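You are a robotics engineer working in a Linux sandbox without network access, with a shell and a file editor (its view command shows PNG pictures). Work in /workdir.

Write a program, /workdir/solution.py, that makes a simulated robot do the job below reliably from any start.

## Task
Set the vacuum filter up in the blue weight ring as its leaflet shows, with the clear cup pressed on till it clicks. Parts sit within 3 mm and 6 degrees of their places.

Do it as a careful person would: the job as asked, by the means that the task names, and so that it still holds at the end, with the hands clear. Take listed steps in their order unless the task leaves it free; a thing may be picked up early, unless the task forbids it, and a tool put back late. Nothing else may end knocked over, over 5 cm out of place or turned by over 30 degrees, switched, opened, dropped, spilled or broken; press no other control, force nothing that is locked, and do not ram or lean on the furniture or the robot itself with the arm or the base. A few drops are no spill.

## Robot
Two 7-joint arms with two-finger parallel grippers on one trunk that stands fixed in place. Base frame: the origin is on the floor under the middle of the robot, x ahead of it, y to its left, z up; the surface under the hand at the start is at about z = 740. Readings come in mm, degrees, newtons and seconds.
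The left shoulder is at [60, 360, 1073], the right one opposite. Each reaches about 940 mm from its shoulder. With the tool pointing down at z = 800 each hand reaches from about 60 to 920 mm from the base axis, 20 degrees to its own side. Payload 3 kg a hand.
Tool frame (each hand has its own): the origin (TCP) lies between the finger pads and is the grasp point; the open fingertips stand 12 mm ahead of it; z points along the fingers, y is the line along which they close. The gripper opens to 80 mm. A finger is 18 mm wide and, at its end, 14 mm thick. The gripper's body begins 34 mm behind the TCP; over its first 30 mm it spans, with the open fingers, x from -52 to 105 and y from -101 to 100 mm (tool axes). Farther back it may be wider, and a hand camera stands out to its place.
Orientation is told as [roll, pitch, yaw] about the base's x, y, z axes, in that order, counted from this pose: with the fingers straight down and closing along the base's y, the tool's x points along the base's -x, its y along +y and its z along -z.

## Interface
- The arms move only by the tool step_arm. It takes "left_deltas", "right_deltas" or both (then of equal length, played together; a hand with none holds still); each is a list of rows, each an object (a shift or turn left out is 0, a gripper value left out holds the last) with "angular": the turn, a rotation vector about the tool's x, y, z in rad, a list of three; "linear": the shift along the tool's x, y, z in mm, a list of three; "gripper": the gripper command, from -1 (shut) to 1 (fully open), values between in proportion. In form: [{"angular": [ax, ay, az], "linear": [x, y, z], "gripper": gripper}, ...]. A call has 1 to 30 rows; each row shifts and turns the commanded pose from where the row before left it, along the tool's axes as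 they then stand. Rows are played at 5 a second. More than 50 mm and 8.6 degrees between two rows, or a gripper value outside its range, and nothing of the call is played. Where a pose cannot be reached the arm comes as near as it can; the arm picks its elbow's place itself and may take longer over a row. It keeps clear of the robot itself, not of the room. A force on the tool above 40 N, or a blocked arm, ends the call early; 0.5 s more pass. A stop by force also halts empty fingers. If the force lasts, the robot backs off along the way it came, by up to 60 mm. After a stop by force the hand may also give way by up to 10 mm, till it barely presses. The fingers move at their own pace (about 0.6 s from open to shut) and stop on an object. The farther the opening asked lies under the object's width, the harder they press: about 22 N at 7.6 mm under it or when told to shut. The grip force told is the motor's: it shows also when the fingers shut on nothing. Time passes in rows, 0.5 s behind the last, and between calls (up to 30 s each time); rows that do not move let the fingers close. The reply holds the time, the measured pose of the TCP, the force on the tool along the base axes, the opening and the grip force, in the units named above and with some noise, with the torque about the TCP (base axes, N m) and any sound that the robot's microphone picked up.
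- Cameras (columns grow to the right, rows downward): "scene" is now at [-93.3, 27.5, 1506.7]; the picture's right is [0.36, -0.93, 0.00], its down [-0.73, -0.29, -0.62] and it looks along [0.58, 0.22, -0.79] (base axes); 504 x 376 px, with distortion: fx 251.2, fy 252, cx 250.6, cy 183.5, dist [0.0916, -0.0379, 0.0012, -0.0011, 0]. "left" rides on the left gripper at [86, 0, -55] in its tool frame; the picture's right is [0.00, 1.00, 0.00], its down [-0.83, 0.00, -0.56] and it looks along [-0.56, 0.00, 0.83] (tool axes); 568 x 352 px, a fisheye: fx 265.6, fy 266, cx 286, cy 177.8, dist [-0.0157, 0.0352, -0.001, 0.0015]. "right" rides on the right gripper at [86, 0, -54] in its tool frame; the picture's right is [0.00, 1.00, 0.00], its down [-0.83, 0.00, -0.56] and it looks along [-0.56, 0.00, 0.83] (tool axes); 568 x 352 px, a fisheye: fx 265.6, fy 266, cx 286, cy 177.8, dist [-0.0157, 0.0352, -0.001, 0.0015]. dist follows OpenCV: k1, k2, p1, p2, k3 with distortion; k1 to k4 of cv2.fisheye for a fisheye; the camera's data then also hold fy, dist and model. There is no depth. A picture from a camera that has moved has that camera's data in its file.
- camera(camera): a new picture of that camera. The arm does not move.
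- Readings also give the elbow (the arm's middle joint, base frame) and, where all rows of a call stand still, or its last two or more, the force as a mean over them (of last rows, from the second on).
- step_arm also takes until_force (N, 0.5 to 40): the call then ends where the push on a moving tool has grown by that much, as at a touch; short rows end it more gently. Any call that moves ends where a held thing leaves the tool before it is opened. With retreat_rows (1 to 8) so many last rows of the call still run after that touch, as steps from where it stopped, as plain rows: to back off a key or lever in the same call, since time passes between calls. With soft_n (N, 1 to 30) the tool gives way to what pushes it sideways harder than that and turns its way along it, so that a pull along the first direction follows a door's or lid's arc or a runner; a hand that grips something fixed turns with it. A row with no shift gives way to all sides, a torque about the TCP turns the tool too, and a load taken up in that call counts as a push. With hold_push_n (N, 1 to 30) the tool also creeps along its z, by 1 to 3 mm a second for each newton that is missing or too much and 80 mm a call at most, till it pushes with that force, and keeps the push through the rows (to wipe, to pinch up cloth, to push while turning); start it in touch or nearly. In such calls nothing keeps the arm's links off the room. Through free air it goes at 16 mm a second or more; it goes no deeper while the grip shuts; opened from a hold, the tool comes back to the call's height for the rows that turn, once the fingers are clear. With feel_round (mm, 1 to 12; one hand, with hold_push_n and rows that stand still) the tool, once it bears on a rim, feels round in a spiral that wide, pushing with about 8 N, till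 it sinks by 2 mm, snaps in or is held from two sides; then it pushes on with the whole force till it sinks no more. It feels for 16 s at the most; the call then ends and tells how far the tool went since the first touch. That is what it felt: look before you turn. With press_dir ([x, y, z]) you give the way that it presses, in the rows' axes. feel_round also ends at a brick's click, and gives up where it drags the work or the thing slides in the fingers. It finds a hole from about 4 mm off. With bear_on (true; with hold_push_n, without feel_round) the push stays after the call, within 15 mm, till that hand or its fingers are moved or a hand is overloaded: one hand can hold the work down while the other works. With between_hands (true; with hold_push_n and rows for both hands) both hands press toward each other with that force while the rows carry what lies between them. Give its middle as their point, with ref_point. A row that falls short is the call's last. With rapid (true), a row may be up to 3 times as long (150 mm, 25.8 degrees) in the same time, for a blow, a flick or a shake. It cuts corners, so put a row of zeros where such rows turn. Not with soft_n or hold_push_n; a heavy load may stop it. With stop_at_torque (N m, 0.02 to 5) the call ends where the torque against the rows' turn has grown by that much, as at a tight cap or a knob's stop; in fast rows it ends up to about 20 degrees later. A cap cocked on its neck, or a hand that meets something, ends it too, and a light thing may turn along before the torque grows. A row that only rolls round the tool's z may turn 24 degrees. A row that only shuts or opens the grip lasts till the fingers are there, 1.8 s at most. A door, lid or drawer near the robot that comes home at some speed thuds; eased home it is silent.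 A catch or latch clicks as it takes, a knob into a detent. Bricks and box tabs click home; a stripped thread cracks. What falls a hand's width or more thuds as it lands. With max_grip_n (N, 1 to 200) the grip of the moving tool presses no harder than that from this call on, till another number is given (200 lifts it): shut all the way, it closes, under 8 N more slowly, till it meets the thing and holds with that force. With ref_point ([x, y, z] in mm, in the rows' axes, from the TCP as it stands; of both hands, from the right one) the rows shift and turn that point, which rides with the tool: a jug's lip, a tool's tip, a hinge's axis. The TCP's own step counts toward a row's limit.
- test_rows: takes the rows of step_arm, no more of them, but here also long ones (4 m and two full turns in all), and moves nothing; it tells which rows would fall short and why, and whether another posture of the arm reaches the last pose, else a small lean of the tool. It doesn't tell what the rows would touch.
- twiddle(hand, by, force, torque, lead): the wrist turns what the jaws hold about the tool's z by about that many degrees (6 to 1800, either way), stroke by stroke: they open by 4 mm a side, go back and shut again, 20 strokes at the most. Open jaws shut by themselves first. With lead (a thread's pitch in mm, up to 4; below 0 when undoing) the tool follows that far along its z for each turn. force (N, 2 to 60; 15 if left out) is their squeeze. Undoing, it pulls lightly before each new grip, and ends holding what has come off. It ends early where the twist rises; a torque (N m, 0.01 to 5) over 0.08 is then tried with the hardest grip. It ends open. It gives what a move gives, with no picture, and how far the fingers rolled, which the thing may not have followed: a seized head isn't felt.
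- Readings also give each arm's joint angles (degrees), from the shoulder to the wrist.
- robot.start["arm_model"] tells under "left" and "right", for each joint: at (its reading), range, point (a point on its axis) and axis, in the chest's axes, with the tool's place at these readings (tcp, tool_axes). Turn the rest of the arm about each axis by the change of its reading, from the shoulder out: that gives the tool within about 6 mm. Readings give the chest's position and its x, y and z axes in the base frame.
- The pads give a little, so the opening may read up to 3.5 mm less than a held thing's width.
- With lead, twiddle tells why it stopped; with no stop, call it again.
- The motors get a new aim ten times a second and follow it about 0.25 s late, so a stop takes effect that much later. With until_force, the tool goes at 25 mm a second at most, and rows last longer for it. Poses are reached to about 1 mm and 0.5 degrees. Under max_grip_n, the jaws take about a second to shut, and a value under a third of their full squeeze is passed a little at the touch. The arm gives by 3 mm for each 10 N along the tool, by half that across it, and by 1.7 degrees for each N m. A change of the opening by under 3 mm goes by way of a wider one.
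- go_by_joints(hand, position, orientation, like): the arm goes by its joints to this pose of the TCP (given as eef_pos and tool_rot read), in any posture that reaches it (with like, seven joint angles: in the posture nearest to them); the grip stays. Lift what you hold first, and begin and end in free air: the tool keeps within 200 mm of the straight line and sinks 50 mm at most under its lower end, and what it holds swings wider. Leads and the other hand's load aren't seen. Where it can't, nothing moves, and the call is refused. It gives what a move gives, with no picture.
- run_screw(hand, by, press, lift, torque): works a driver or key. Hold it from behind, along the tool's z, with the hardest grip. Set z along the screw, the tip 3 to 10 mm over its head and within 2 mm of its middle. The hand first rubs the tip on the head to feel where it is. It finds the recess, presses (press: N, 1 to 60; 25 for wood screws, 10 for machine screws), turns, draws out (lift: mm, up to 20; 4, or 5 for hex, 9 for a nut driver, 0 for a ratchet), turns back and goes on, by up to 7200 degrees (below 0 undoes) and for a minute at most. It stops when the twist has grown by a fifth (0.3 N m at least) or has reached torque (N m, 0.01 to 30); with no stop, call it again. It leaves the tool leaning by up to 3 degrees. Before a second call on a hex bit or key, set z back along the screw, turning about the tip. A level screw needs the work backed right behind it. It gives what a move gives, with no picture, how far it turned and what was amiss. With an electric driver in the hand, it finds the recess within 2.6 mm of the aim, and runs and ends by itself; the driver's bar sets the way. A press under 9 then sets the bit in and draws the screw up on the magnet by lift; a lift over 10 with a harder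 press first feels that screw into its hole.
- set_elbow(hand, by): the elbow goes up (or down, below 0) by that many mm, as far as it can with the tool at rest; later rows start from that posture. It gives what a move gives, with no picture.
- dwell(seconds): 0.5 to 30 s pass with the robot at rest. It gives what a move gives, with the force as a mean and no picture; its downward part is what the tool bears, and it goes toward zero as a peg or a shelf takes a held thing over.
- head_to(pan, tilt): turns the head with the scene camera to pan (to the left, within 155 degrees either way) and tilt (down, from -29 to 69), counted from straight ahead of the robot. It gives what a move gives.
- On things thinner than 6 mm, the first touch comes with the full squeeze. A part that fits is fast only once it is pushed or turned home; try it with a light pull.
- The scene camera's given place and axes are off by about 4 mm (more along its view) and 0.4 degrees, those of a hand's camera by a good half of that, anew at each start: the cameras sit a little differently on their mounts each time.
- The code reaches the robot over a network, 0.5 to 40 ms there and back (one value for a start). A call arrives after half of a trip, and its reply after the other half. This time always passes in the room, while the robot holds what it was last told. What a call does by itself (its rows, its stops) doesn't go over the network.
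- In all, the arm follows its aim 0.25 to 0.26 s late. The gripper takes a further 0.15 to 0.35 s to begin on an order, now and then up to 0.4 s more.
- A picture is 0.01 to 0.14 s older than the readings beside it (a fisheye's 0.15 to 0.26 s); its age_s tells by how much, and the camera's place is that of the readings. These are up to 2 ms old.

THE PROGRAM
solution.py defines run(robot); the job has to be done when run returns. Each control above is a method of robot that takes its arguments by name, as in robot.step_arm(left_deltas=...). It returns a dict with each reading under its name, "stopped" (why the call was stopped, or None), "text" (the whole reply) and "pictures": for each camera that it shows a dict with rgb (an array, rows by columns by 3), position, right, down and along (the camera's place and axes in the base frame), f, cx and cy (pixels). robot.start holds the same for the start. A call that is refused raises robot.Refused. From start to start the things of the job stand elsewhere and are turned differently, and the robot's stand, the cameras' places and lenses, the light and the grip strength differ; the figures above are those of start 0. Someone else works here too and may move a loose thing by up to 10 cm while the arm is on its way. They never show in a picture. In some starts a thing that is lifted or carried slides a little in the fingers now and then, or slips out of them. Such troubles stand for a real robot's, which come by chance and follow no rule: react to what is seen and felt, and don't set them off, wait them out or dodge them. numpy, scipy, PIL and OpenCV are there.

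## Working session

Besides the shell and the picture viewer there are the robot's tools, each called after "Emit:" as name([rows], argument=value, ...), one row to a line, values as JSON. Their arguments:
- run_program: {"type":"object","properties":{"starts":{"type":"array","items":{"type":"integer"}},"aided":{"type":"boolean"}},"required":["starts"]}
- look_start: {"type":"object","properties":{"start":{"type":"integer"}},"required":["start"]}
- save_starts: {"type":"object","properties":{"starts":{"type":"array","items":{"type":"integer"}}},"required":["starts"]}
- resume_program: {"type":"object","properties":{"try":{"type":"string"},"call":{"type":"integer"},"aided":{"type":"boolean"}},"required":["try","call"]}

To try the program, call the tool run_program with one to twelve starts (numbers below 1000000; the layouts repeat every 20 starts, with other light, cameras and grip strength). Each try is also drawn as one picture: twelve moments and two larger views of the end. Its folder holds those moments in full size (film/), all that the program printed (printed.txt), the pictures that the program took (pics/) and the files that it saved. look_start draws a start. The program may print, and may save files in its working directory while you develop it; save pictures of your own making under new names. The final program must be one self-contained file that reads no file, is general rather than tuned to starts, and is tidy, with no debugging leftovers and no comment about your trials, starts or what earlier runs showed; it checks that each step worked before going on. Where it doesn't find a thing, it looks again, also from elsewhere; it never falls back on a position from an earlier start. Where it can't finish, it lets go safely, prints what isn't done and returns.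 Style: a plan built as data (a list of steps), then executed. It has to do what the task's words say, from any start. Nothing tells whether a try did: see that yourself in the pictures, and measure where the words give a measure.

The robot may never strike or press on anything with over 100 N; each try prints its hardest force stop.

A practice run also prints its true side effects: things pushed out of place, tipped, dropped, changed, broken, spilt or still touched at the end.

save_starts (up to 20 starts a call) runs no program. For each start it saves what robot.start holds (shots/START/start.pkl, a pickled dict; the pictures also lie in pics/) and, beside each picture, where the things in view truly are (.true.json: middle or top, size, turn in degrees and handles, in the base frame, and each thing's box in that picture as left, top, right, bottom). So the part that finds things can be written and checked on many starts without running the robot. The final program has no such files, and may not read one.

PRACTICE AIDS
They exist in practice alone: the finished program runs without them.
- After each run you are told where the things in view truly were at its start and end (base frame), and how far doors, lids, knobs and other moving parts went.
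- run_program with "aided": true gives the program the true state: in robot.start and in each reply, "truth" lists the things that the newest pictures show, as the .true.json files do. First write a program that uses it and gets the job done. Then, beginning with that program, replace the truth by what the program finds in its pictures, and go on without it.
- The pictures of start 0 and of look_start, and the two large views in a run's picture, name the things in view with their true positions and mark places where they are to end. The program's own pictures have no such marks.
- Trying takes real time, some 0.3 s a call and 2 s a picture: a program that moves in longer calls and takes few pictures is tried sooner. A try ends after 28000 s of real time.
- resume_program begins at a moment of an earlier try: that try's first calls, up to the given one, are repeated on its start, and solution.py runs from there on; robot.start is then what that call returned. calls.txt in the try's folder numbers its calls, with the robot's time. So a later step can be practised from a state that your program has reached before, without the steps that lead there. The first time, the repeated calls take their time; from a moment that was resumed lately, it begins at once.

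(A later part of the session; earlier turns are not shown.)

```bash
cd /workdir/dev; cat p2.py p3.py
```

```text
# --------------------------------------------------------------------------- fitting the outline

def blocked(part, pose, points, eye, both_ways=False):
    """Whether the part lies on the sight line in front of each point (or, both ways, also behind it)."""
    toward = unit(eye - points)
    reach = np.hypot(part.radius, part.height / 2)
    nearest = np.sum((part.middle(pose) - points) * toward, axis=1)
    steps = nearest[:, None] + np.arange(-reach, reach, 1.0)
    inside = part.distance(pose, points[:, None] + steps[..., None] * toward[:, None]) < -0.3
    return np.any(inside & (both_ways | (steps > 0)), axis=1)


def edge_points(part, pose, view, others):
    """The points of the part at which the view should show an edge, with their tangents (part's frame)."""
    eye = view.eye
    local = (eye - pose.foot) @ pose.frame
    spacing = max(1.5, np.linalg.norm(local) / 110)
    points, tangents, outer = [], [], []
    for number, (radius, height) in enumerate(part.profile + part.rims):
        angles = np.linspace(0, 2 * np.pi, int(2 * np.pi * radius / spacing) + 4, endpoint=False)
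        cos, sin = np.cos(angles), np.sin(angles)
        points += [np.column_stack([radius * cos, radius * sin, np.full(len(cos), height)])]
        tangents += [np.column_stack([-sin, cos, 0 * cos])]
        outer += [number < len(part.profile)] * len(cos)
    for (r0, h0), (r1, h1) in zip(part.profile, part.profile[1:]):
        graze = (r0 + (r1 - r0) * (local[2] - h0) / (h1 - h0 + 1e-9)) / (np.hypot(*local[:2]) + 1e-9)
        count = int(np.hypot(r1 - r0, h1 - h0) / spacing)
        for side in (-1, 1) if abs(graze) < 1 and count else ():
            angle = np.arctan2(local[1], local[0]) + side * np.arccos(graze)
            start, end = (np.array([r * np.cos(angle), r * np.sin(angle), h]) for r, h in ((r0, h0), (r1, h1)))
            points += [start + np.outer((np.arange(count) + 0.5) / count, end - start)]
            tangents += [np.tile(unit(end - start), (count, 1))]
            outer += [True] * count
    points, tangents, outer = np.vstack(points), np.vstack(tangents), np.array(outer)
    world = pose.place(points)
    keep = (view.lookup(view.clear, world) > 0) & (world[:, 2] > TABLE - 1)
    keep[outer] &= ~blocked(part, pose, world[outer], eye, both_ways=True)
    if 'glass' not in part.colour:
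        keep[~outer] &= ~blocked(part, pose, world[~outer], eye)
    for other, other_pose in others:
        keep &= ~blocked(other, other_pose, world, eye)
    return points[keep], tangents[keep]


def edge_pixels(pose, view, points, tangents):
    """Where edge points lie in the picture, and their normals there."""
    pixels = view.project(pose.place(points))
    return pixels, unit(view.project(pose.place(points + 0.1 * tangents)) - pixels)[:, ::-1] * [1, -1]


def edge_strength(view, pixels, normals, offsets):
    """How clearly an edge crosses each normal at each offset, in units of the picture's grain."""
    spots = pixels[:, None] + offsets[None, :, None] * normals[:, None]
    across, down = (view.sample(slope, spots) for slope in view.slopes)
    nx, ny = normals[:, 0, None, None], normals[:, 1, None, None]
    strength = np.linalg.norm(across * nx + down * ny, axis=-1) - np.linalg.norm(across * ny - down * nx, axis=-1)
    return np.maximum(strength, 0) * view.sample(view.clear, spots)


@dataclass
class Fit:
    pose: Pose
    support: float      # the share of the outline that lies on an edge of the pictures
    points: int


def align(part, views, pose_of, count, others=()):
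    """Lay the part's outline on the pictures' edges; pose_of turns `count` standard scores into a pose."""
    def measure(scores, offsets):
        strengths, gains = [np.zeros((0, len(offsets)))], [np.zeros((0, count))]
        for view in views:
            pose = pose_of(scores)
            points, tangents = edge_points(part, pose, view, others)
            if len(points) < 8:
                continue
            pixels, normals = edge_pixels(pose, view, points, tangents)
            strengths.append(edge_strength(view, pixels, normals, offsets))
            moved = [view.project(pose_of(scores + 0.01 * step).place(points)) for step in np.eye(count)]
            gains.append(100 * np.sum((np.array(moved) - pixels) * normals, axis=-1).T)
        return np.vstack(strengths), np.vstack(gains)

    scores, support = np.zeros(count), np.zeros(0)
    draws = np.random.default_rng(0).uniform(-2, 2, (1000 * min(count, 4), count))
    for spread, blur in ((1.0, 2.0), (0.35, 1.0), (0.12, 0.5)):
        offsets = np.arange(-40, 40.1, 0.5)
        strength, gain = measure(scores, offsets)
        if not len(gain):
            return Fit(pose_of(scores), 0.0, 0)
        merit = ndimage.gaussian_filter1d(np.log1p(strength / 3), blur, axis=1)
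        cells = np.clip(np.round(2 * spread * gain @ draws.T).astype(int) + 80, 0, 160)
        tried = scores + spread * draws
        scores = tried[np.argmax(np.take_along_axis(merit, cells, axis=1).mean(0) - 0.004 * np.sum(tried ** 2, axis=1))]
    for width in (2.5, 2.0, 1.5, 1.5):
        offsets = np.arange(-width, width + 0.01, 0.25)
        strength, gain = measure(scores, offsets)
        peak = strength.argmax(axis=1)
        crest = strength ** 2 * (abs(offsets - offsets[peak, None]) < 0.6)
        found = crest @ offsets / (crest.sum(axis=1) + 1e-9)
        clarity = ramp(strength.max(axis=1, initial=0), 1.5, 4) * (abs(offsets[peak]) < width)
        step = np.zeros(count)
        for _ in range(5):
            weight = clarity / (1 + ((found - gain @ step) / 0.6) ** 2)
            normal = gain.T @ (weight[:, None] * gain) + np.eye(count)
            step = np.linalg.solve(normal, gain.T @ (weight * found) - scores)
        scores = scores + step
        support = clarity * ramp(abs(found - gain @ step), 1.4, 0.7)
    return Fit(pose_of(scores), float(support.sum() / max(len(support), 30)), len(support))


def fit_pose(part, views, guess, shifts, turns=(), pivot=None, others=()):
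    """Refine a guess that may be off by about the given shifts, and turns about the pivot."""
    shifts, turns = np.reshape(shifts, (-1, 3)), np.reshape(turns, (-1, 3))
    pivot = guess.foot if pivot is None else pivot

    def pose_of(scores):
        rotation = turn(scores[len(shifts):] @ turns)
        return Pose(pivot + rotation @ (guess.foot - pivot) + scores[:len(shifts)] @ shifts, rotation @ guess.frame)

    return align(part, views, pose_of, len(shifts) + len(turns), others)


def sideways(amount):
    return amount * np.eye(3)[:2]


def calibrate(camera, views, guess):
    """Find how the camera sits on the tool from views of the ring at several turns and heights."""
    def pose_of(scores):
        camera.error = scores[2:] * [2, 2, 2, 0.2, 0.2, 0.2]
        return guess.shifted(scores[:2] @ sideways(3))

    return align(RING, views, pose_of, 8)


def resting(part, xy, frame):
    """The pose in which the part, so turned, touches the table with its middle over the spot."""
    pose = Pose(np.r_[xy, 0] - part.height / 2 * frame[:, 2], frame)
    return pose.shifted((TABLE - part.lowest(pose)) * UP)


def at_rest(part, pose):
    """The pose in which the part rests on the table, the ring or its stand, if the measured one is nearly that."""
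    pose = part.plain(pose)
    ways = [*product(part.tilts, (0, RING.height)), (0, part.rest)]
    for tilt, rise in sorted(ways, key=lambda way: abs(way[0] - pose.tilt)):
        if abs(tilt - pose.tilt) < 9 and abs(part.lowest(pose) - TABLE - rise) < 3:
            frame = pose.frame @ turn([0, tilt - pose.tilt, 0])
            return resting(part, part.middle(pose)[:2], frame).shifted(rise * UP)
    return upright(pose.foot, pose.foot[2]) if pose.tilt < 2.5 else pose


def likeness_fields(part, view):
    """The blurred share of the part's colour; and its gradient with the edges' doubled directions."""
    shown = cv2.GaussianBlur(view.shows(part.colour).astype(np.float32), (0, 0), 2.5)
    doubled = np.sum((view.slopes[0] + 1j * view.slopes[1]) ** 2, axis=-1)
    doubled = ndimage.gaussian_filter(doubled / (abs(doubled) + 12), 2.0)
    edges = np.dstack([*np.gradient(6 * shown)[::-1], doubled.real, doubled.imag]) * view.clear[..., None]
    return shown, edges.astype(np.float32)


def best_shift(part, views, fields, pose, shifts):
    """Slide the part's outline over the views; return the best score and the pose that has it."""
    score = np.zeros(len(shifts))
    core = np.array([pose.at(height) for _, height in part.probes])
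    for view, (shown, edges) in zip(views, fields):
        points, tangents = edge_points(part, pose.shifted(shifts.mean(0)), view, ())
        if len(points) >= 20:
            some = np.linspace(0, len(points) - 1, 40).astype(int)
            nx, ny = edge_pixels(pose, view, points[some], tangents[some])[1].T
            e = view.sample(edges, view.project(shifts[:, None] + pose.place(points[some]))).transpose(2, 0, 1)
            score += np.mean(abs(e[0] * nx + e[1] * ny) + e[2] * (nx ** 2 - ny ** 2) + e[3] * 2 * nx * ny, axis=1)
            score += 0.5 * view.sample(shown, view.project(shifts[:, None] + core)).mean(axis=1)
    return score.max(), pose.shifted(shifts[score.argmax()])


def refit(part, views, pose, others, spread=2.0):
    """Refine a pose: along the table if the part lies as it does on a table, else in every way."""
    settled = abs(part.lowest(pose) - TABLE) < 0.01 and min(abs(pose.tilt - tilt) for tilt in part.tilts) < 0.01
    if settled or pose.tilt < 0.01:
        return fit_pose(part, views, pose, sideways(spread), 2 * spread * UP, part.middle(pose), others)
    return fit_pose(part, views, pose, spread * np.eye(3), 2 * spread * pose.frame.T[:2], part.middle(pose), others)


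def any_pose(part, views, spot, rises, others, possible):
    """The best possible fit near the spot, with the part lying in any way on the table or about one of the rises higher."""
    fields = [likeness_fields(part, view) for view in views]

    def best_guesses(tilts, heights, count):
        shifts = np.vstack([grid_points((-27, -27), (28, 28), 3, height).reshape(-1, 3) for height in heights])
        guesses = [best_shift(part, views, fields, resting(part, spot, leaning(tilt, heading)), shifts) for tilt in tilts
                   for heading in np.linspace(0, 360, max(1, round(24 * np.sin(np.radians(tilt)))), endpoint=False)]
        return [pose for _, pose in sorted(guesses, key=lambda guess: -guess[0])[:count]]

    settled = [pose for tilt in part.tilts for pose in best_guesses([tilt], [0], 2)] + best_guesses([0], [part.rest], 1)
    fits = [(0.1, refit(part, views, pose, others, 3)) for pose in settled]
    fits += [(0.0, fit_pose(part, views, pose, 3 * np.eye(3), 6 * pose.frame.T[:2], part.middle(pose), others))
             for pose in best_guesses(range(0, 91 if part.flat else 181, 15), rises, 6)]
    fits = [(bonus + fit.support, fit) for bonus, fit in fits
            if fit.points >= 90 and part.lowest(fit.pose) > TABLE - 2 and possible(fit.pose)]
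    return max(fits, key=lambda entry: entry[0], default=(0, None))[1]


def colour_share(part, views, pose):
    """How much of the part's colour the views show where it is thought to be."""
    points = part.hull(pose)
    points += 0.3 * (part.middle(pose) - points)
    shown = sum(view.lookup(view.shows(part.colour) * view.clear, points).sum() for view in views)
    return shown / (sum(view.lookup(view.clear, points).sum() for view in views) + 1)


# ------------------------------------------------------------------------------ what is in the way

class Clutter:
    """The things on the table that are no parts of the filter, as a field of distances."""
    LOW, HIGH, STEP = np.array([100.0, -700.0]), np.array([1050.0, 700.0]), 5.0
    LOW_THINGS, PEG_RADIUS, LEAFLET_HEIGHT, LEAFLET_SLOPE = 88, 12, 275, 1.8

    def __init__(self, views, places):
        cells = grid_points(self.LOW, self.HIGH, self.STEP, TABLE)
        spots = np.array([pose.foot for pose in places.values()])
        bare = [self._bare_table(view, spots) for view in views]
        self.front = spots[:, 0].min() - 40
        self.heights = self._carve(views, bare, cells, on_table=cells[..., 0] > self.front)
        self.stand = upright(places[SIEVE].foot, TABLE).spun(heading_of(places[BASE].foot - places[DISC].foot))
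        self._outline_known(places, cells)
        self._raise_leaflets(views, bare, cells)
        levels = np.arange(0, self.LEAFLET_HEIGHT + 60, self.STEP)
        free = levels >= self.heights[..., None]
        self.distances = self.STEP * (ndimage.distance_transform_edt(free) + ~free - ndimage.distance_transform_edt(~free))

    @staticmethod
    def _bare_table(view, spots):
        """The smooth grey regions of the picture that lie around the given spots."""
        light = cv2.GaussianBlur(view.tones[2], (0, 0), 0.7)
        smooth = (view.shows('table') * view.clear > 0.5) & (np.hypot(*np.gradient(light)) < 0.022)
        regions, count = ndimage.label(ndimage.binary_opening(smooth, iterations=2))
        around = np.vstack([grid_points(spot[:2] - 80, spot[:2] + 80, 8, TABLE).reshape(-1, 3) for spot in spots])
        hits = np.bincount(view.lookup(regions, around), minlength=count + 1)
        hits[0] = 0
        return ndimage.binary_dilation((hits > 0.3 * hits.max())[regions], np.ones((3, 3))).astype(np.float32)

    def _carve(self, views, bare, cells, on_table):
        """Each cell stands as high as no view sees bare table through it."""
        heights, standing = np.zeros(cells.shape[:2]), on_table.copy()
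        for height in range(4, self.LOW_THINGS, 8):
            seen = [view.lookup(mask, cells[standing] + height * UP) for view, mask in zip(views, bare)]
            standing[standing] = np.sum(seen, axis=0) == 0
            heights[standing] = height + 4
        return heights * ndimage.binary_opening(heights > 0, np.ones((3, 3)))

    def _outline_known(self, places, cells):
        """Clear the parts away, and give the stand and its pegs their true shape."""
        off = {part: np.linalg.norm(cells[..., :2] - pose.foot[:2], axis=-1) for part, pose in places.items()}
        off_stand = STAND.distance(self.stand, cells + STAND.height / 2 * UP)
        self.heights[np.any([off[part] < part.radius + 20 for part in places] + [off_stand < 32], axis=0)] = 0
        self.heights[off_stand < 2] = STAND.height
        for plate in (SIEVE, DISC):
            self.heights[off[plate] < self.PEG_RADIUS] = plate.rest

    def _raise_leaflets(self, views, bare, cells):
        """Wide white things are leaflets, which lean back from their front edge."""
        white = seen = 0.0
        for view, mask in zip(views, bare):
            pixels = view.project(cells)
            white = white + view.sample((view.shows('paper') * view.clear * (1 - mask)).astype(np.float32), pixels)
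            seen = seen + view.sample(view.clear, pixels)
        paper = ndimage.binary_closing((white > 0.5 * seen) & (self.heights > 0), np.ones((3, 15)))
        paper = ndimage.binary_dilation(ndimage.binary_opening(paper, np.ones((4, 30))), np.ones((3, 3)),
                                        iterations=10, mask=self.heights > 44)
        behind = np.maximum.accumulate(paper, axis=0)
        depth = ndimage.maximum_filter1d(np.cumsum(behind, axis=0), 7, axis=1) * self.STEP
        self.heights = np.where(behind, np.minimum(self.LEAFLET_SLOPE * depth, self.LEAFLET_HEIGHT), self.heights)

    def distance(self, points):
        cells = (points - [*self.LOW, TABLE]) / self.STEP
        return ndimage.map_coordinates(self.distances, np.moveaxis(cells, -1, 0), order=1, mode='nearest')
```

```bash
cd /workdir/dev; cat p4.py
```

```text
# ------------------------------------------------------------------------------------- the arms

class Setback(Exception):
    """Something did not go as meant; the step may be tried again."""


STILL = {'linear': [0, 0, 0]}
FINGERS_DOWN = np.diag([-1.0, 1.0, -1.0])


def tool_axes(angles):
    return Rotation.from_euler('xyz', angles, degrees=True).as_matrix() @ FINGERS_DOWN


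def tool_angles(axes):
    return Rotation.from_matrix(axes @ FINGERS_DOWN).as_euler('xyz', degrees=True)


def wrapped(angle):
    return (angle + 180) % 360 - 180


def alike(one, other):
    """Whether two poses (tcp, axes) of a tool are much the same."""
    return np.linalg.norm(one[0] - other[0]) < 25 and np.abs(one[1] - other[1]).max() < 0.3


class Link:
    """The robot's controls, with the latest readings and the number of clicks heard."""

    def __init__(self, robot):
        self.robot, self.readings, self.clicks = robot, dict(robot.start), 0

    def call(self, control, **arguments):
        try:
            reply = getattr(self.robot, control)(**arguments)
        except self.robot.Refused as refusal:
            raise Setback(f'{control} was refused: {refusal}') from refusal
        self.readings.update(reply)
        self.clicks += bool(re.search('heard:.*(snap|click)', reply.get('text', '')))
        return reply


class Arm:
    """One arm with its gripper and camera."""
    UPPER_ARM, FOREARM, WRIST_BACK, WRIST_ASIDE, FINGERTIP = 327.0, 393.0, 207.0, 88.0, 12.0
    BODY = np.array([(x, y, z) for x in np.linspace(-52, 105, 12) for y in np.linspace(-101, 101, 15)
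                     for z in (-34, -64, -94) if z == -34 or x in (-52, 105) or abs(y) == 101])
    FINGER = np.array([(x, y, z) for x in (-9, 0, 9) for y, z in ((0, 12), (14, 12), (18, -4), (30, -18), (45, -30))])

    def __init__(self, link, side):
        self.link, self.side, self.camera = link, side, Camera()
        self.outward = 1 if side == 'left' else -1
        self.shoulder = np.array([60.0, 360.0 * self.outward, 1073.0])
        self.rest = np.array([380.0, 500.0 * self.outward, 1080.0])
        self.first_posture = list(link.readings[side + '_joint angles'])

    @property
    def tcp(self):
        return np.array(self.link.readings[self.side + '_eef_pos'], float)

    @property
    def axes(self):
        return tool_axes(self.link.readings[self.side + '_tool_rot'])

    @property
    def gap(self):
        return self.link.readings[self.side + '_finger_gap']

    @property
    def twisted(self):
        """Whether the upper arm or the forearm has rolled so far that the joints have little room left."""
        joints = self.link.readings[self.side + '_joint angles']
        return abs(joints[2]) > 75 or abs(joints[4]) > 120

    def bearing(self, point):
        """The direction and the level distance of a point from the shoulder."""
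        level = point[:2] - self.shoulder[:2]
        return heading_of(level), np.linalg.norm(level)

    def wrist(self, tcp, axes):
        """With the elbow up: the wrist's centre, the direction from it to the elbow, and the elbow's axis."""
        back = self.shoulder - tcp
        centre = tcp - self.WRIST_BACK * axes[:, 2] + self.WRIST_ASIDE * unit(back - back @ axes[:, 2] * axes[:, 2])
        home, span = unit(self.shoulder - centre), np.linalg.norm(self.shoulder - centre)
        across = unit(np.array([-home[1], home[0], 0]))
        cos = np.clip((self.FOREARM ** 2 + span ** 2 - self.UPPER_ARM ** 2) / (2 * self.FOREARM * span), -1, 1)
        return centre, cos * home + np.sqrt(1 - cos ** 2) * np.cross(home, across), across

    def effort(self, tcp, axes):
        """How stretched, folded or wound up the arm is in this pose and just above it; infinite if out of reach."""
        twist = self.outward * wrapped(heading_of(axes[:, 1]) - 90 - self.bearing(tcp)[0])
        other_arm = np.linalg.norm((np.array([self.shoulder, self.rest]) * [1, -1, 1] - tcp)[:, :2], axis=1).min()
        if not -172 < twist < 135 or axes[2, 2] > -0.3 or other_arm < 250:
            return np.inf
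        centre, forearm, across = self.wrist(tcp, axes)
        spans = [np.linalg.norm(centre + rise * UP - self.shoulder) for rise in (0, 90)]
        bent_back = np.degrees(np.arcsin(np.cross(axes[:, 2], forearm) @ across)) + 12
        if max(spans) > 703 or min(spans) < 225 or bent_back > 28:
            return np.inf
        excess = (max(spans) - 600) / 60, (330 - min(spans)) / 40, (bent_back - 5) / 10, (320 - other_arm) / 30
        return np.sum(np.maximum(excess, 0) ** 2) + (twist / 100) ** 2

    def fingers(self, tcp, axes, gap):
        finger = self.FINGER + [0, gap / 2, 0]
        return tcp + np.vstack([finger, finger * [1, -1, 1]]) @ axes.T

    def shape(self, tcp, axes, gap):
        """The fingers, the gripper's body and the wrist, each as points with a radius around them."""
        centre, forearm, across = self.wrist(tcp, axes)
        joints = [tcp - 150 * axes[:, 2]] + [centre + along * forearm + aside * across
                                             for along in (0, 70, 140) for aside in (-70, 0, 70)]
        return (self.fingers(tcp, axes, gap), 0), (tcp + self.BODY @ axes.T, 0), (np.array(joints), 58)

    def over_table(self, tcp, axes, gap):
        """Whether the hand stays clear of the table."""
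        return self.fingers(tcp, axes, gap)[:, 2].min() > TABLE + 0.5 and tcp[2] + min(self.BODY @ axes[2]) > TABLE + 4

    def route(self, start, end, step, swing=7.5):
        """Poses (tcp, axes) from start to end, swinging round the shoulder so that the wrist never winds up."""
        ends = []
        for tcp, axes in (start, end):
            (heading, distance), (roll, pitch, yaw) = self.bearing(tcp), tool_angles(axes)
            ends.append(np.array([heading, distance, tcp[2], roll, pitch, wrapped(yaw - heading)]))
        change = ends[1] - ends[0]
        length = np.linalg.norm([np.radians(change[0]) * max(ends[0][1], ends[1][1]), change[1], change[2]])
        angle = abs(change[3]) + abs(change[4]) + abs(change[5] + change[0])
        return [(np.r_[self.shoulder[:2] + distance * leaning(0, heading)[:2, 0], z], tool_axes([roll, pitch, twist + heading]))
                for heading, distance, z, roll, pitch, twist in np.linspace(*ends, int(max(length / step, angle / swing)) + 2)]

    def rows(self, goals, step, swing=7.5):
        """The rows that lead through the goals, each a pose (tcp, axes)."""
        poses = [(self.tcp, self.axes)]
        for goal in goals:
            poses += self.route(poses[-1], goal, step, swing)[1:]
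        return [{'linear': ((end - start) @ frame).tolist(),
                 'angular': Rotation.from_matrix(frame.T @ end_frame).as_rotvec().tolist()}
                for (start, frame), (end, end_frame) in zip(poses, poses[1:])]

    def reaches(self, tcp, axes):
        """Whether the arm can go over to the pose, down to it, and away again."""
        height = max(self.tcp[2], tcp[2] + 70)
        above = np.r_[tcp[:2], height], axes
        rows = self.rows([(np.r_[self.tcp[:2], height], self.axes), above, (tcp, axes), above, (self.rest, FINGERS_DOWN)], 150, 30)
        return 'fall short' not in self.link.call('test_rows', **{self.side + '_deltas': rows[:30]})['text']

    def play(self, rows, **options):
        """Play rows; return whether they ended at the touch that was asked for."""
        for first in range(0, len(rows), 30):
            stopped = self.link.call('step_arm', **{self.side + '_deltas': rows[first:first + 30]}, **options)['stopped']
            if stopped and 'as was asked' in stopped:
                return True
            if stopped:
                slipped = 'left the tool' in stopped
                raise Setback(f'the {self.side} hand has ' + ('lost what it held' if slipped else 'met something'))
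        return False

    def move(self, tcp, axes=None, step=40, within=6.0):
        """Move through free air, and correct till the tool is that near."""
        axes = self.axes if axes is None else axes
        for _ in range(4):
            if np.linalg.norm(self.tcp - tcp) < within and np.abs(self.axes - axes).max() < 0.01 * within:
                return
            self.play(self.rows([(tcp, axes)], step) + [STILL, STILL])
        if np.linalg.norm(self.tcp - tcp) > 6 or np.abs(self.axes - axes).max() > 0.06:
            raise Setback(f'the {self.side} arm does not get to {np.round(tcp)}')

    def feel(self, tcp, axes, force, step=4):
        """Move slowly till the push has grown by the force; return whether it did."""
        return self.play(self.rows([(tcp, axes)], step), until_force=force)

    def descend(self, tcp, axes, within):
        """Come down close to things, stopping at any touch; only one at the very end does no harm."""
        if self.tcp[2] - tcp[2] < 5 or not self.feel(tcp, axes, 6, 5):
            self.move(tcp, axes, 20, within)
        elif np.linalg.norm(self.tcp - tcp) > 3:
            raise Setback(f'the {self.side} hand has met something')

    def open(self, gap):
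        self.play([{'gripper': float(np.clip(gap / 40 - 1, -1, 1))}, STILL])

    def close(self):
        self.play([{'gripper': -1}, STILL, STILL])

    def look(self):
        self.link.call('dwell', seconds=0.6)
        picture = self.link.call('camera', camera=self.side)['pictures'][self.side]
        return View(self.camera, picture, self.tcp, self.axes, self.gap)


@dataclass
class Hold:
    """A part in a gripper, or a way to take it: its pose in the tool's frame and its width between the fingers."""
    arm: Arm
    part: Part
    width: float
    local: Pose
    rough: bool = False  # pinched anyhow, so that the part may turn in the fingers
    failures: int = 0    # how often the part has not gone into its place in this hold

    @property
    def opening(self):
        return min(self.width + 22, 80)

    def pose(self, tcp=None, axes=None):
        """Where the part is, with the tool in that pose or where it stands."""
        tcp, axes = (self.arm.tcp, self.arm.axes) if tcp is None else (tcp, axes)
        return Pose(tcp + axes @ self.local.foot, axes @ self.local.frame)

    def tool(self, pose):
        """Where the tool is, with the part in that pose."""
        axes = pose.frame @ self.local.frame.T
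        return pose.foot - axes @ self.local.foot, axes

    def set_pose(self, pose):
        self.local = Pose((pose.foot - self.arm.tcp) @ self.arm.axes, self.arm.axes.T @ pose.frame)

    def is_firm(self):
        return abs(self.arm.gap - self.width) < 3
```

```bash
cd /workdir/dev; sed -n 1,370p p5.py
```

```text
# ------------------------------------------------------------------------------------ the bench

SURVEY = {'left': ((380, 320), (620, 320), (620, 40)), 'right': ((380, 40), (380, -240), (620, -240))}
SAFE_HEIGHT = 1070
MOST_STRAIN = 130
WORK_AREA = np.array([200, -520]), np.array([880, 560])


class Bench:
    """What is known of the table, and how the arms get about over it."""

    def __init__(self, robot):
        self.link = Link(robot)
        self.arms = [Arm(self.link, side) for side in ('left', 'right')]
        self.places = {}        # part: its pose as last known, unless it is in a hand
        self.astray = set()     # the parts that may no longer be there
        self.stack = [RING]     # the parts that are in place, from the bottom up
        self.hold = None
        self.clutter = None
        self.surveyed = False
        self.overviews = 0
        self.reached_for = []   # the tool poses in which a hand has gone for a part
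        self.moved_aside = []   # the parts that were put elsewhere to make room

    def holds(self, arm):
        return self.hold is not None and self.hold.arm is arm

    def lose(self, part, pose):
        self.places[part] = pose
        self.astray.add(part)

    def seat(self, step):
        return self.places[step.onto].shifted(step.seat * UP)

    def top(self):
        return max(self.places[part].at(part.height)[2] for part in self.stack)

    def stacked(self):
        return [(part, self.places[part]) for part in self.stack]

    def others(self, part):
        """The things that may hide this part."""
        known = [(STAND, self.clutter.stand), *self.places.items()]
        if self.hold:
            known.append((self.hold.part, self.hold.pose()))
        return [(other, pose) for other, pose in known if other is not part and 'glass' not in other.colour]

    def distance_to_parts(self, points, spare=()):
        """How far each point is from the parts, each taken as a row of columns."""
        nearest = np.full(len(points), 500.0)
        for part, pose in self.places.items():
            if part not in spare:
                outline = part.profile if pose.tilt > 20 else ((part.radius, part.height),)
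                radii, heights = np.array(outline + (part.side_arm,)).T
                centres = pose.at(heights[:, None])
                aside = np.linalg.norm(points[:, None, :2] - centres[:, :2], axis=-1) - radii
                above = points[:, None, 2] - centres[:, 2] - radii * np.hypot(*pose.axis[:2])
                outside = np.hypot(np.maximum(aside, 0), np.maximum(above, 0))
                nearest = np.minimum(nearest, np.min(outside + np.minimum(np.maximum(aside, above), 0), axis=1))
        return nearest

    def distance(self, points, spare=()):
        return np.minimum(self.clutter.distance(points), self.distance_to_parts(points, spare))

    def strain(self, arm, tcp, axes, gap, close=()):
        """How bad a pose of the hand is; close lists parts, with their poses, that the fingers are to work at."""
        effort = arm.effort(tcp, axes)
        if effort == np.inf or not arm.over_table(tcp, axes, gap):
            return np.inf
        for (points, radius), wanted, least in zip(arm.shape(tcp, axes, gap), (12, 22, 30), (0, 3, 3)):
            room = self.distance_to_parts(points, [part for part, _ in close]).min() - radius
            near = min([points[:, 2].min() - TABLE - radius] + [part.distance(pose, points).min() for part, pose in close])
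            if room < 0.5 or near < least:
                return np.inf
            room = min(room, self.clutter.distance(points).min() - radius)
            effort += (max(0, wanted - room) / 6) ** 2 + 20 * (room < 2) + (least > 0) * (max(0, 14 - near) / 4) ** 2
        return effort

    def staleness(self, tcp, axes):
        """A cost that keeps the hands from trying the same thing over and over."""
        return 10 * sum(alike((tcp, axes), old) for old in self.reached_for)

    def travel(self, arm, tcp, axes):
        """Go up, across and down, no higher than the hand and what it holds need."""
        def clear(point, frame):
            bodies = list(arm.shape(point, frame, arm.gap))
            if self.holds(arm):
                bodies.append((self.hold.part.hull(self.hold.pose(point, frame)), 0))
            return all(min(self.distance(points).min(), points[:, 2].min() - TABLE) - radius > 18
                       for points, radius in bodies)

        height = max(arm.tcp[2], tcp[2])
        while self.clutter and height < SAFE_HEIGHT and not all(clear(*pose) for pose in arm.route(
                (np.r_[arm.tcp[:2], height], arm.axes), (np.r_[tcp[:2], height], axes), 15)):
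            height += 8
        step = 30 if self.holds(arm) else 42
        arm.move(np.r_[arm.tcp[:2], height], step=step)
        arm.move(np.r_[tcp[:2], height], axes, step)
        arm.move(tcp, axes, step)

    def withdraw(self, arm):
        """Take the arm aside, by its joints if it has got into a corner."""
        if np.linalg.norm(arm.tcp - arm.rest) < 20 and not arm.twisted:
            return
        if not arm.twisted and arm.reaches(arm.rest, FINGERS_DOWN):
            self.travel(arm, arm.rest, FINGERS_DOWN)
        else:
            arm.play(arm.rows([(np.r_[arm.tcp[:2], SAFE_HEIGHT + 30], arm.axes)], 40))
            self.link.call('go_by_joints', hand=arm.side, position=arm.rest.tolist(), orientation=[0, 0, 0],
                           like=arm.first_posture)

    def make_way(self, arm):
        """Get the other arm out of the way, and untwist this one if its hand is free."""
        for other in self.arms:
            if other is not arm:
                self.withdraw(other)
        if arm.twisted and not self.holds(arm):
            self.withdraw(arm)

    def best_reachable(self, options):
        """Of options (cost, arm, tcp, axes, ...), the cheapest that its arm can get to, or None."""
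        missed = []
        for option in sorted((option for option in options if option[0] < np.inf), key=lambda option: option[0]):
            arm, tcp, axes = option[1:4]
            if len(missed) < 16 and not any(arm is other and alike((tcp, axes), pose) for other, pose in missed):
                self.make_way(arm)
                if arm.reaches(tcp, axes):
                    return option
                note('unreach', None, None, arm.side, tcp, tool_angles(axes), self.link.readings['text'][:170])
                missed.append((arm, (tcp, axes)))
        return None

    def free_spots(self, arm):
        """A few roomy places (cost, xy) on the table within easy reach of the arm."""
        cells = grid_points((self.clutter.front + 50, -330), (760, 340), 15, TABLE + 10).reshape(-1, 3)
        room = np.minimum(self.distance(cells), 110) + 0.4 * np.minimum(self.distance(cells + 60 * UP), 150)
        efforts = [arm.effort(cell, tool_axes([0, 0, arm.bearing(cell)[0]])) for cell in cells]
        costs = (170 - room) / 3 + 3 * np.array(efforts) + abs(cells[:, 1]) / 40
        spots = []
        for best in np.argsort(costs):
            if len(spots) < 5 and all(np.linalg.norm(cells[best, :2] - xy) > 55 for _, xy in spots):
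                spots.append((costs[best], cells[best, :2]))
        return spots


# --------------------------------------------------------------------------------------- looking

def overview(bench):
    """Pictures of the whole work area, each time from somewhere else."""
    views, aside = [], (0, 1, -1)[bench.overviews % 3]
    bench.overviews += 1
    for arm in bench.arms:
        if not bench.holds(arm):
            bench.make_way(arm)
            for x, y in SURVEY[arm.side]:
                bench.travel(arm, np.array([x, y + 60 * aside, SAFE_HEIGHT]), tool_axes([0, 8, 15 * aside]))
                views.append(arm.look())
    return views


def look_at(bench, point, height, count):
    """Pictures of a point from several sides, taken from about that height over it."""
    views = []
    for _ in range(count):
        options = []
        for arm, twist, rise, back in product(bench.arms, range(-120, 121, 30), (0, 40, 80, 130), (40, 110)):
            if not bench.holds(arm):
                axes = tool_axes([0, 0, arm.bearing(point)[0] + twist])
                tcp = point + back * axes[:, 0] + (height + rise) * UP
                again = sum(12 * max(0, view.axes[:, 0] @ axes[:, 0]) ** 2 for view in views)
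                cost = rise / 20 + back / 35 + again + 3 * (np.linalg.norm(arm.tcp - arm.rest) < 20)
                options.append((cost + bench.strain(arm, tcp, axes, 80), arm, tcp, axes))
        option = bench.best_reachable([option for option in options if option[0] < 50])
        if option:
            _, arm, tcp, axes = option
            bench.travel(arm, tcp, axes)
            views.append(arm.look())
    return views


def find_standing(part, views):
    """The best fit of the part anywhere in the work area, standing as it is laid out."""
    z = TABLE + part.rest
    found = [(score, fit_pose(part, views, upright(xy, z), sideways(4)))
             for score, xy in likely_places(part, views, z, *WORK_AREA)[:3]]
    if not found:
        raise Setback(f'the {part.name} is not to be seen')
    return max(found, key=lambda entry: entry[0] + entry[1].support)[1]


def calibrate_at_ring(bench, arm):
    """Find how the camera sits on this hand."""
    bench.make_way(arm)
    ring = bench.places[RING]
    heading, distance = arm.bearing(ring.foot)
    spot = ring.foot[:2] - max(0, distance - 690) * unit(ring.foot[:2] - arm.shoulder[:2])
    views = []
    for twist, height in ((-45, 260), (-45, 145), (45, 145), (45, 260)):
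        bench.travel(arm, np.r_[spot, TABLE + height], tool_axes([0, 0, heading + twist]))
        views.append(arm.look())
    fit = calibrate(arm.camera, views, ring)
    note('cal', RING, fit, arm.camera.error)
    if fit.support < 0.7:
        arm.camera.error = np.zeros(6)
        raise Setback('the weight ring is not where it was seen')
    bench.places[RING] = fit.pose


def survey(bench):
    """Find all parts and the clutter, and calibrate the hand cameras."""
    for arm in bench.arms:
        arm.move(np.r_[arm.tcp[:2], max(arm.tcp[2], SAFE_HEIGHT)])
        arm.open(80)
    views = overview(bench)
    bench.places = {part: find_standing(part, views).pose for part in [RING] + [step.part for step in PLAN]}
    bench.clutter = Clutter(views, bench.places)
    for arm in bench.arms[::-1]:
        calibrate_at_ring(bench, arm)
    for step in PLAN:
        bench.places[step.part] = fit_pose(step.part, views, bench.places[step.part], sideways(2)).pose
    bench.surveyed = True


def suspects(bench, part, views, low, high):
    """Spots in the box where the part may stand or lie, best first."""
    size = min(part.radius, 0.45 * part.height + 8)
    lying = replace(part, probes=((0.8 * size, size),))
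    found = [(score - 0.4 * (bench.clutter.distance(np.r_[xy, z + 10][None])[0] <= 0), xy)
             for shape, z in {(part, TABLE), (part, TABLE + part.rest), (lying, TABLE)}
             for score, xy in likely_places(shape, views, z, low, high)[:8]]
    taken = [(pose.foot[:2], other.radius + 12) for other, pose in bench.places.items()
             if other.colour == part.colour and other not in bench.astray]
    spots = []
    for _, xy in sorted(found, key=lambda entry: -entry[0]):
        if all(np.linalg.norm(xy - spot) > reach for spot, reach in taken):
            spots.append(xy)
            taken.append((xy, 25))
    return spots


def identify(bench, part, spot, rises):
    """Look closely whether the part is at the spot, in whatever pose; if so, note its place."""
    def possible(pose):
        points = part.hull(pose)
        upper = points[points[:, 2] >= part.middle(pose)[2]]
        free = all(other.distance(known, upper).min() > -3
                   for other, known in [(STAND, bench.clutter.stand), *bench.places.items()] if other not in bench.astray)
        grounded = min(abs(part.lowest(pose) - TABLE - rest) for rest in (0, part.rest)) < 2
        return free and (grounded or bench.distance(points, [part]).min() < 12)

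    views = look_at(bench, np.r_[spot, TABLE + rises[0]], max(part.height + 50, 125), 3)
    fit = any_pose(part, views, spot, rises, bench.others(part), possible) if views else None
    if fit is None:
        return False
    share = colour_share(part, views, fit.pose)
    note('identify', part, fit, 'at', spot, 'share %.2f' % share)
    if fit.support < part.proof[0] or share < part.proof[1]:
        return False
    bench.places[part] = at_rest(part, fit.pose)
    bench.astray.remove(part)
    return True


def find(bench, step):
    """Look for a part that has gone astray: on the stack, around where it was last, then all over the table."""
    part = step.part
    near = part.middle(bench.places[part])[:2]
    if step.onto in bench.stack and np.linalg.norm(near - bench.seat(step).foot[:2]) < 50:
        seat = bench.seat(step).foot
        if identify(bench, part, seat[:2], np.arange(seat[2], bench.top() + 8, 6) - TABLE):
            return
    tried = []
    for everywhere in (False, True):
        views = overview(bench) if everywhere else look_at(bench, np.r_[near, TABLE], 270, 3)
        spots = suspects(bench, part, views, *(WORK_AREA if everywhere else (near - 200, near + 200)))
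        spots = [spot for spot in spots if all(np.linalg.norm(spot - old) > 20 for old in tried)]
        for spot in spots[:4 if everywhere else 2]:
            tried.append(spot)
            if identify(bench, part, spot, range(0, 57, 7)):
                return
    raise Setback(f'the {part.name} is not to be found')


def is_seated(bench, step, pose):
    part = step.part
    return np.linalg.norm(part.middle(pose) - part.middle(bench.seat(step))) < 2.6 and pose.tilt < 5.5


def check_seated(bench, step, views):
    """Whether the views show the part in its place; if so, note exactly where."""
    part, seat, others = step.part, bench.seat(step), bench.others(step.part)
    fit = fit_pose(part, views, seat, 1.5 * np.eye(3), sideways(2.5), part.middle(seat), others)
    note('placed', part, fit, 'off', part.middle(fit.pose) - part.middle(seat))
    if fit.support < part.sure or not is_seated(bench, step, fit.pose):
        return False
    bench.places[part] = fit_pose(part, views, seat, sideways(1.5), others=others).pose
    return True


def check_stack(bench):
    """Find the ring again, and count parts that are no longer in place on it as astray."""
    ring = bench.places[RING]
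    views = look_at(bench, ring.foot, bench.top() - TABLE + 70, 2)
    fit = fit_pose(RING, views, ring, sideways(3), others=bench.others(RING))
    if fit.support < RING.sure:
        fit = find_standing(RING, overview(bench))
    note('ring', RING, fit)
    if fit.support < RING.sure:
        raise Setback('the weight ring is not to be found')
    shift = fit.pose.foot - ring.foot
    if np.linalg.norm(shift) > 1.5:
        for part in bench.stack:
            bench.places[part] = bench.places[part].shifted(shift)
    if np.linalg.norm(shift) > 10:
        views = look_at(bench, fit.pose.foot, bench.top() - TABLE + 70, 2)
    for step in reversed(PLAN[:len(bench.stack) - 1]):
        if check_seated(bench, step, views):
            break
        while step.part in bench.stack and not step.covered:
            bench.astray.add(bench.stack.pop())


# -------------------------------------------------------------------------------------- handling

def ways_to_hold(arm, part, band, lean):
    """Holds by that band with the tool leaning so much from the part's axis, the deepest first."""
    height, width = band
    axes = tool_axes([0, lean, 0])
    for ahead in (3.5, 6, 8.5, 10.8):
        tcp = height * UP - ahead * axes[:, 2]
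        if part.flat:
            corner = arm.FINGERTIP * axes[:, 2] - 9 * np.sign(lean) * axes[:, 0]
            tcp = [4.5 * np.sign(lean) * np.cos(np.radians(2 * lean)), 0, height + ahead - arm.FINGERTIP] - corner
        fingers = arm.fingers(tcp, axes, width + 4)
        over_side_arm = fingers[np.hypot(*fingers.T[:2]) < part.side_arm[0], 2] - part.side_arm[1]
        if part.distance(upright((0, 0), 0), fingers).min() > 1.2 and (all(over_side_arm > 5) or all(over_side_arm < -5)):
            yield ahead, Hold(arm, part, width, Pose(-tcp @ axes, axes.T))


def ways_to_seat(bench, step, hold, spacing=10):
    """Options (cost, arm, tcp, axes) with which the held part stands in its place."""
    if hold.width != step.part.grips[0][1]:
        return []
    tools = [hold.tool(bench.seat(step).spun(spin)) for spin in range(0, 360, spacing)]
    close = bench.stacked() + [(step.part, bench.seat(step))]
    return [(bench.strain(hold.arm, *tool, hold.opening, close), hold.arm, *tool) for tool in tools]


def ways_to_take(bench, hold, pose):
    """Options (cost, tcp, axes, pose) with which the hand gets that hold, the fingers closing level."""
    part, options = hold.part, []
    on_stack = np.linalg.norm((part.middle(pose) - bench.places[RING].foot)[:2]) < FLASK.radius
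    close = bench.stacked() if on_stack else []
    for spun in (pose.spun(spin) for spin in range(0, 360, 10)):
        if abs(spun.frame[2, 1]) < 0.12:
            tool = hold.tool(spun)
            cost = bench.strain(hold.arm, *tool, hold.opening, close + [(part, spun)])
            options.append((cost + bench.staleness(*tool), *tool, spun))
    return [option for option in options if option[0] < MOST_STRAIN]


def ways_to_release(hold):
    """Options (cost, pose) with which the hand can let go of the part on a table; the more upright, the cheaper."""
    part, options = hold.part, []
    for pitch, drop in product(range(-70, 71, 10), (0, 8)):
        pose = resting(part, (0, 0), tool_axes([0, pitch, 0]) @ hold.local.frame).shifted(drop * UP)
        if hold.arm.over_table(*hold.tool(pose.shifted(-4 * UP * (not part.flat))), hold.opening):
            rest = part.settles(pose.tilt)
```

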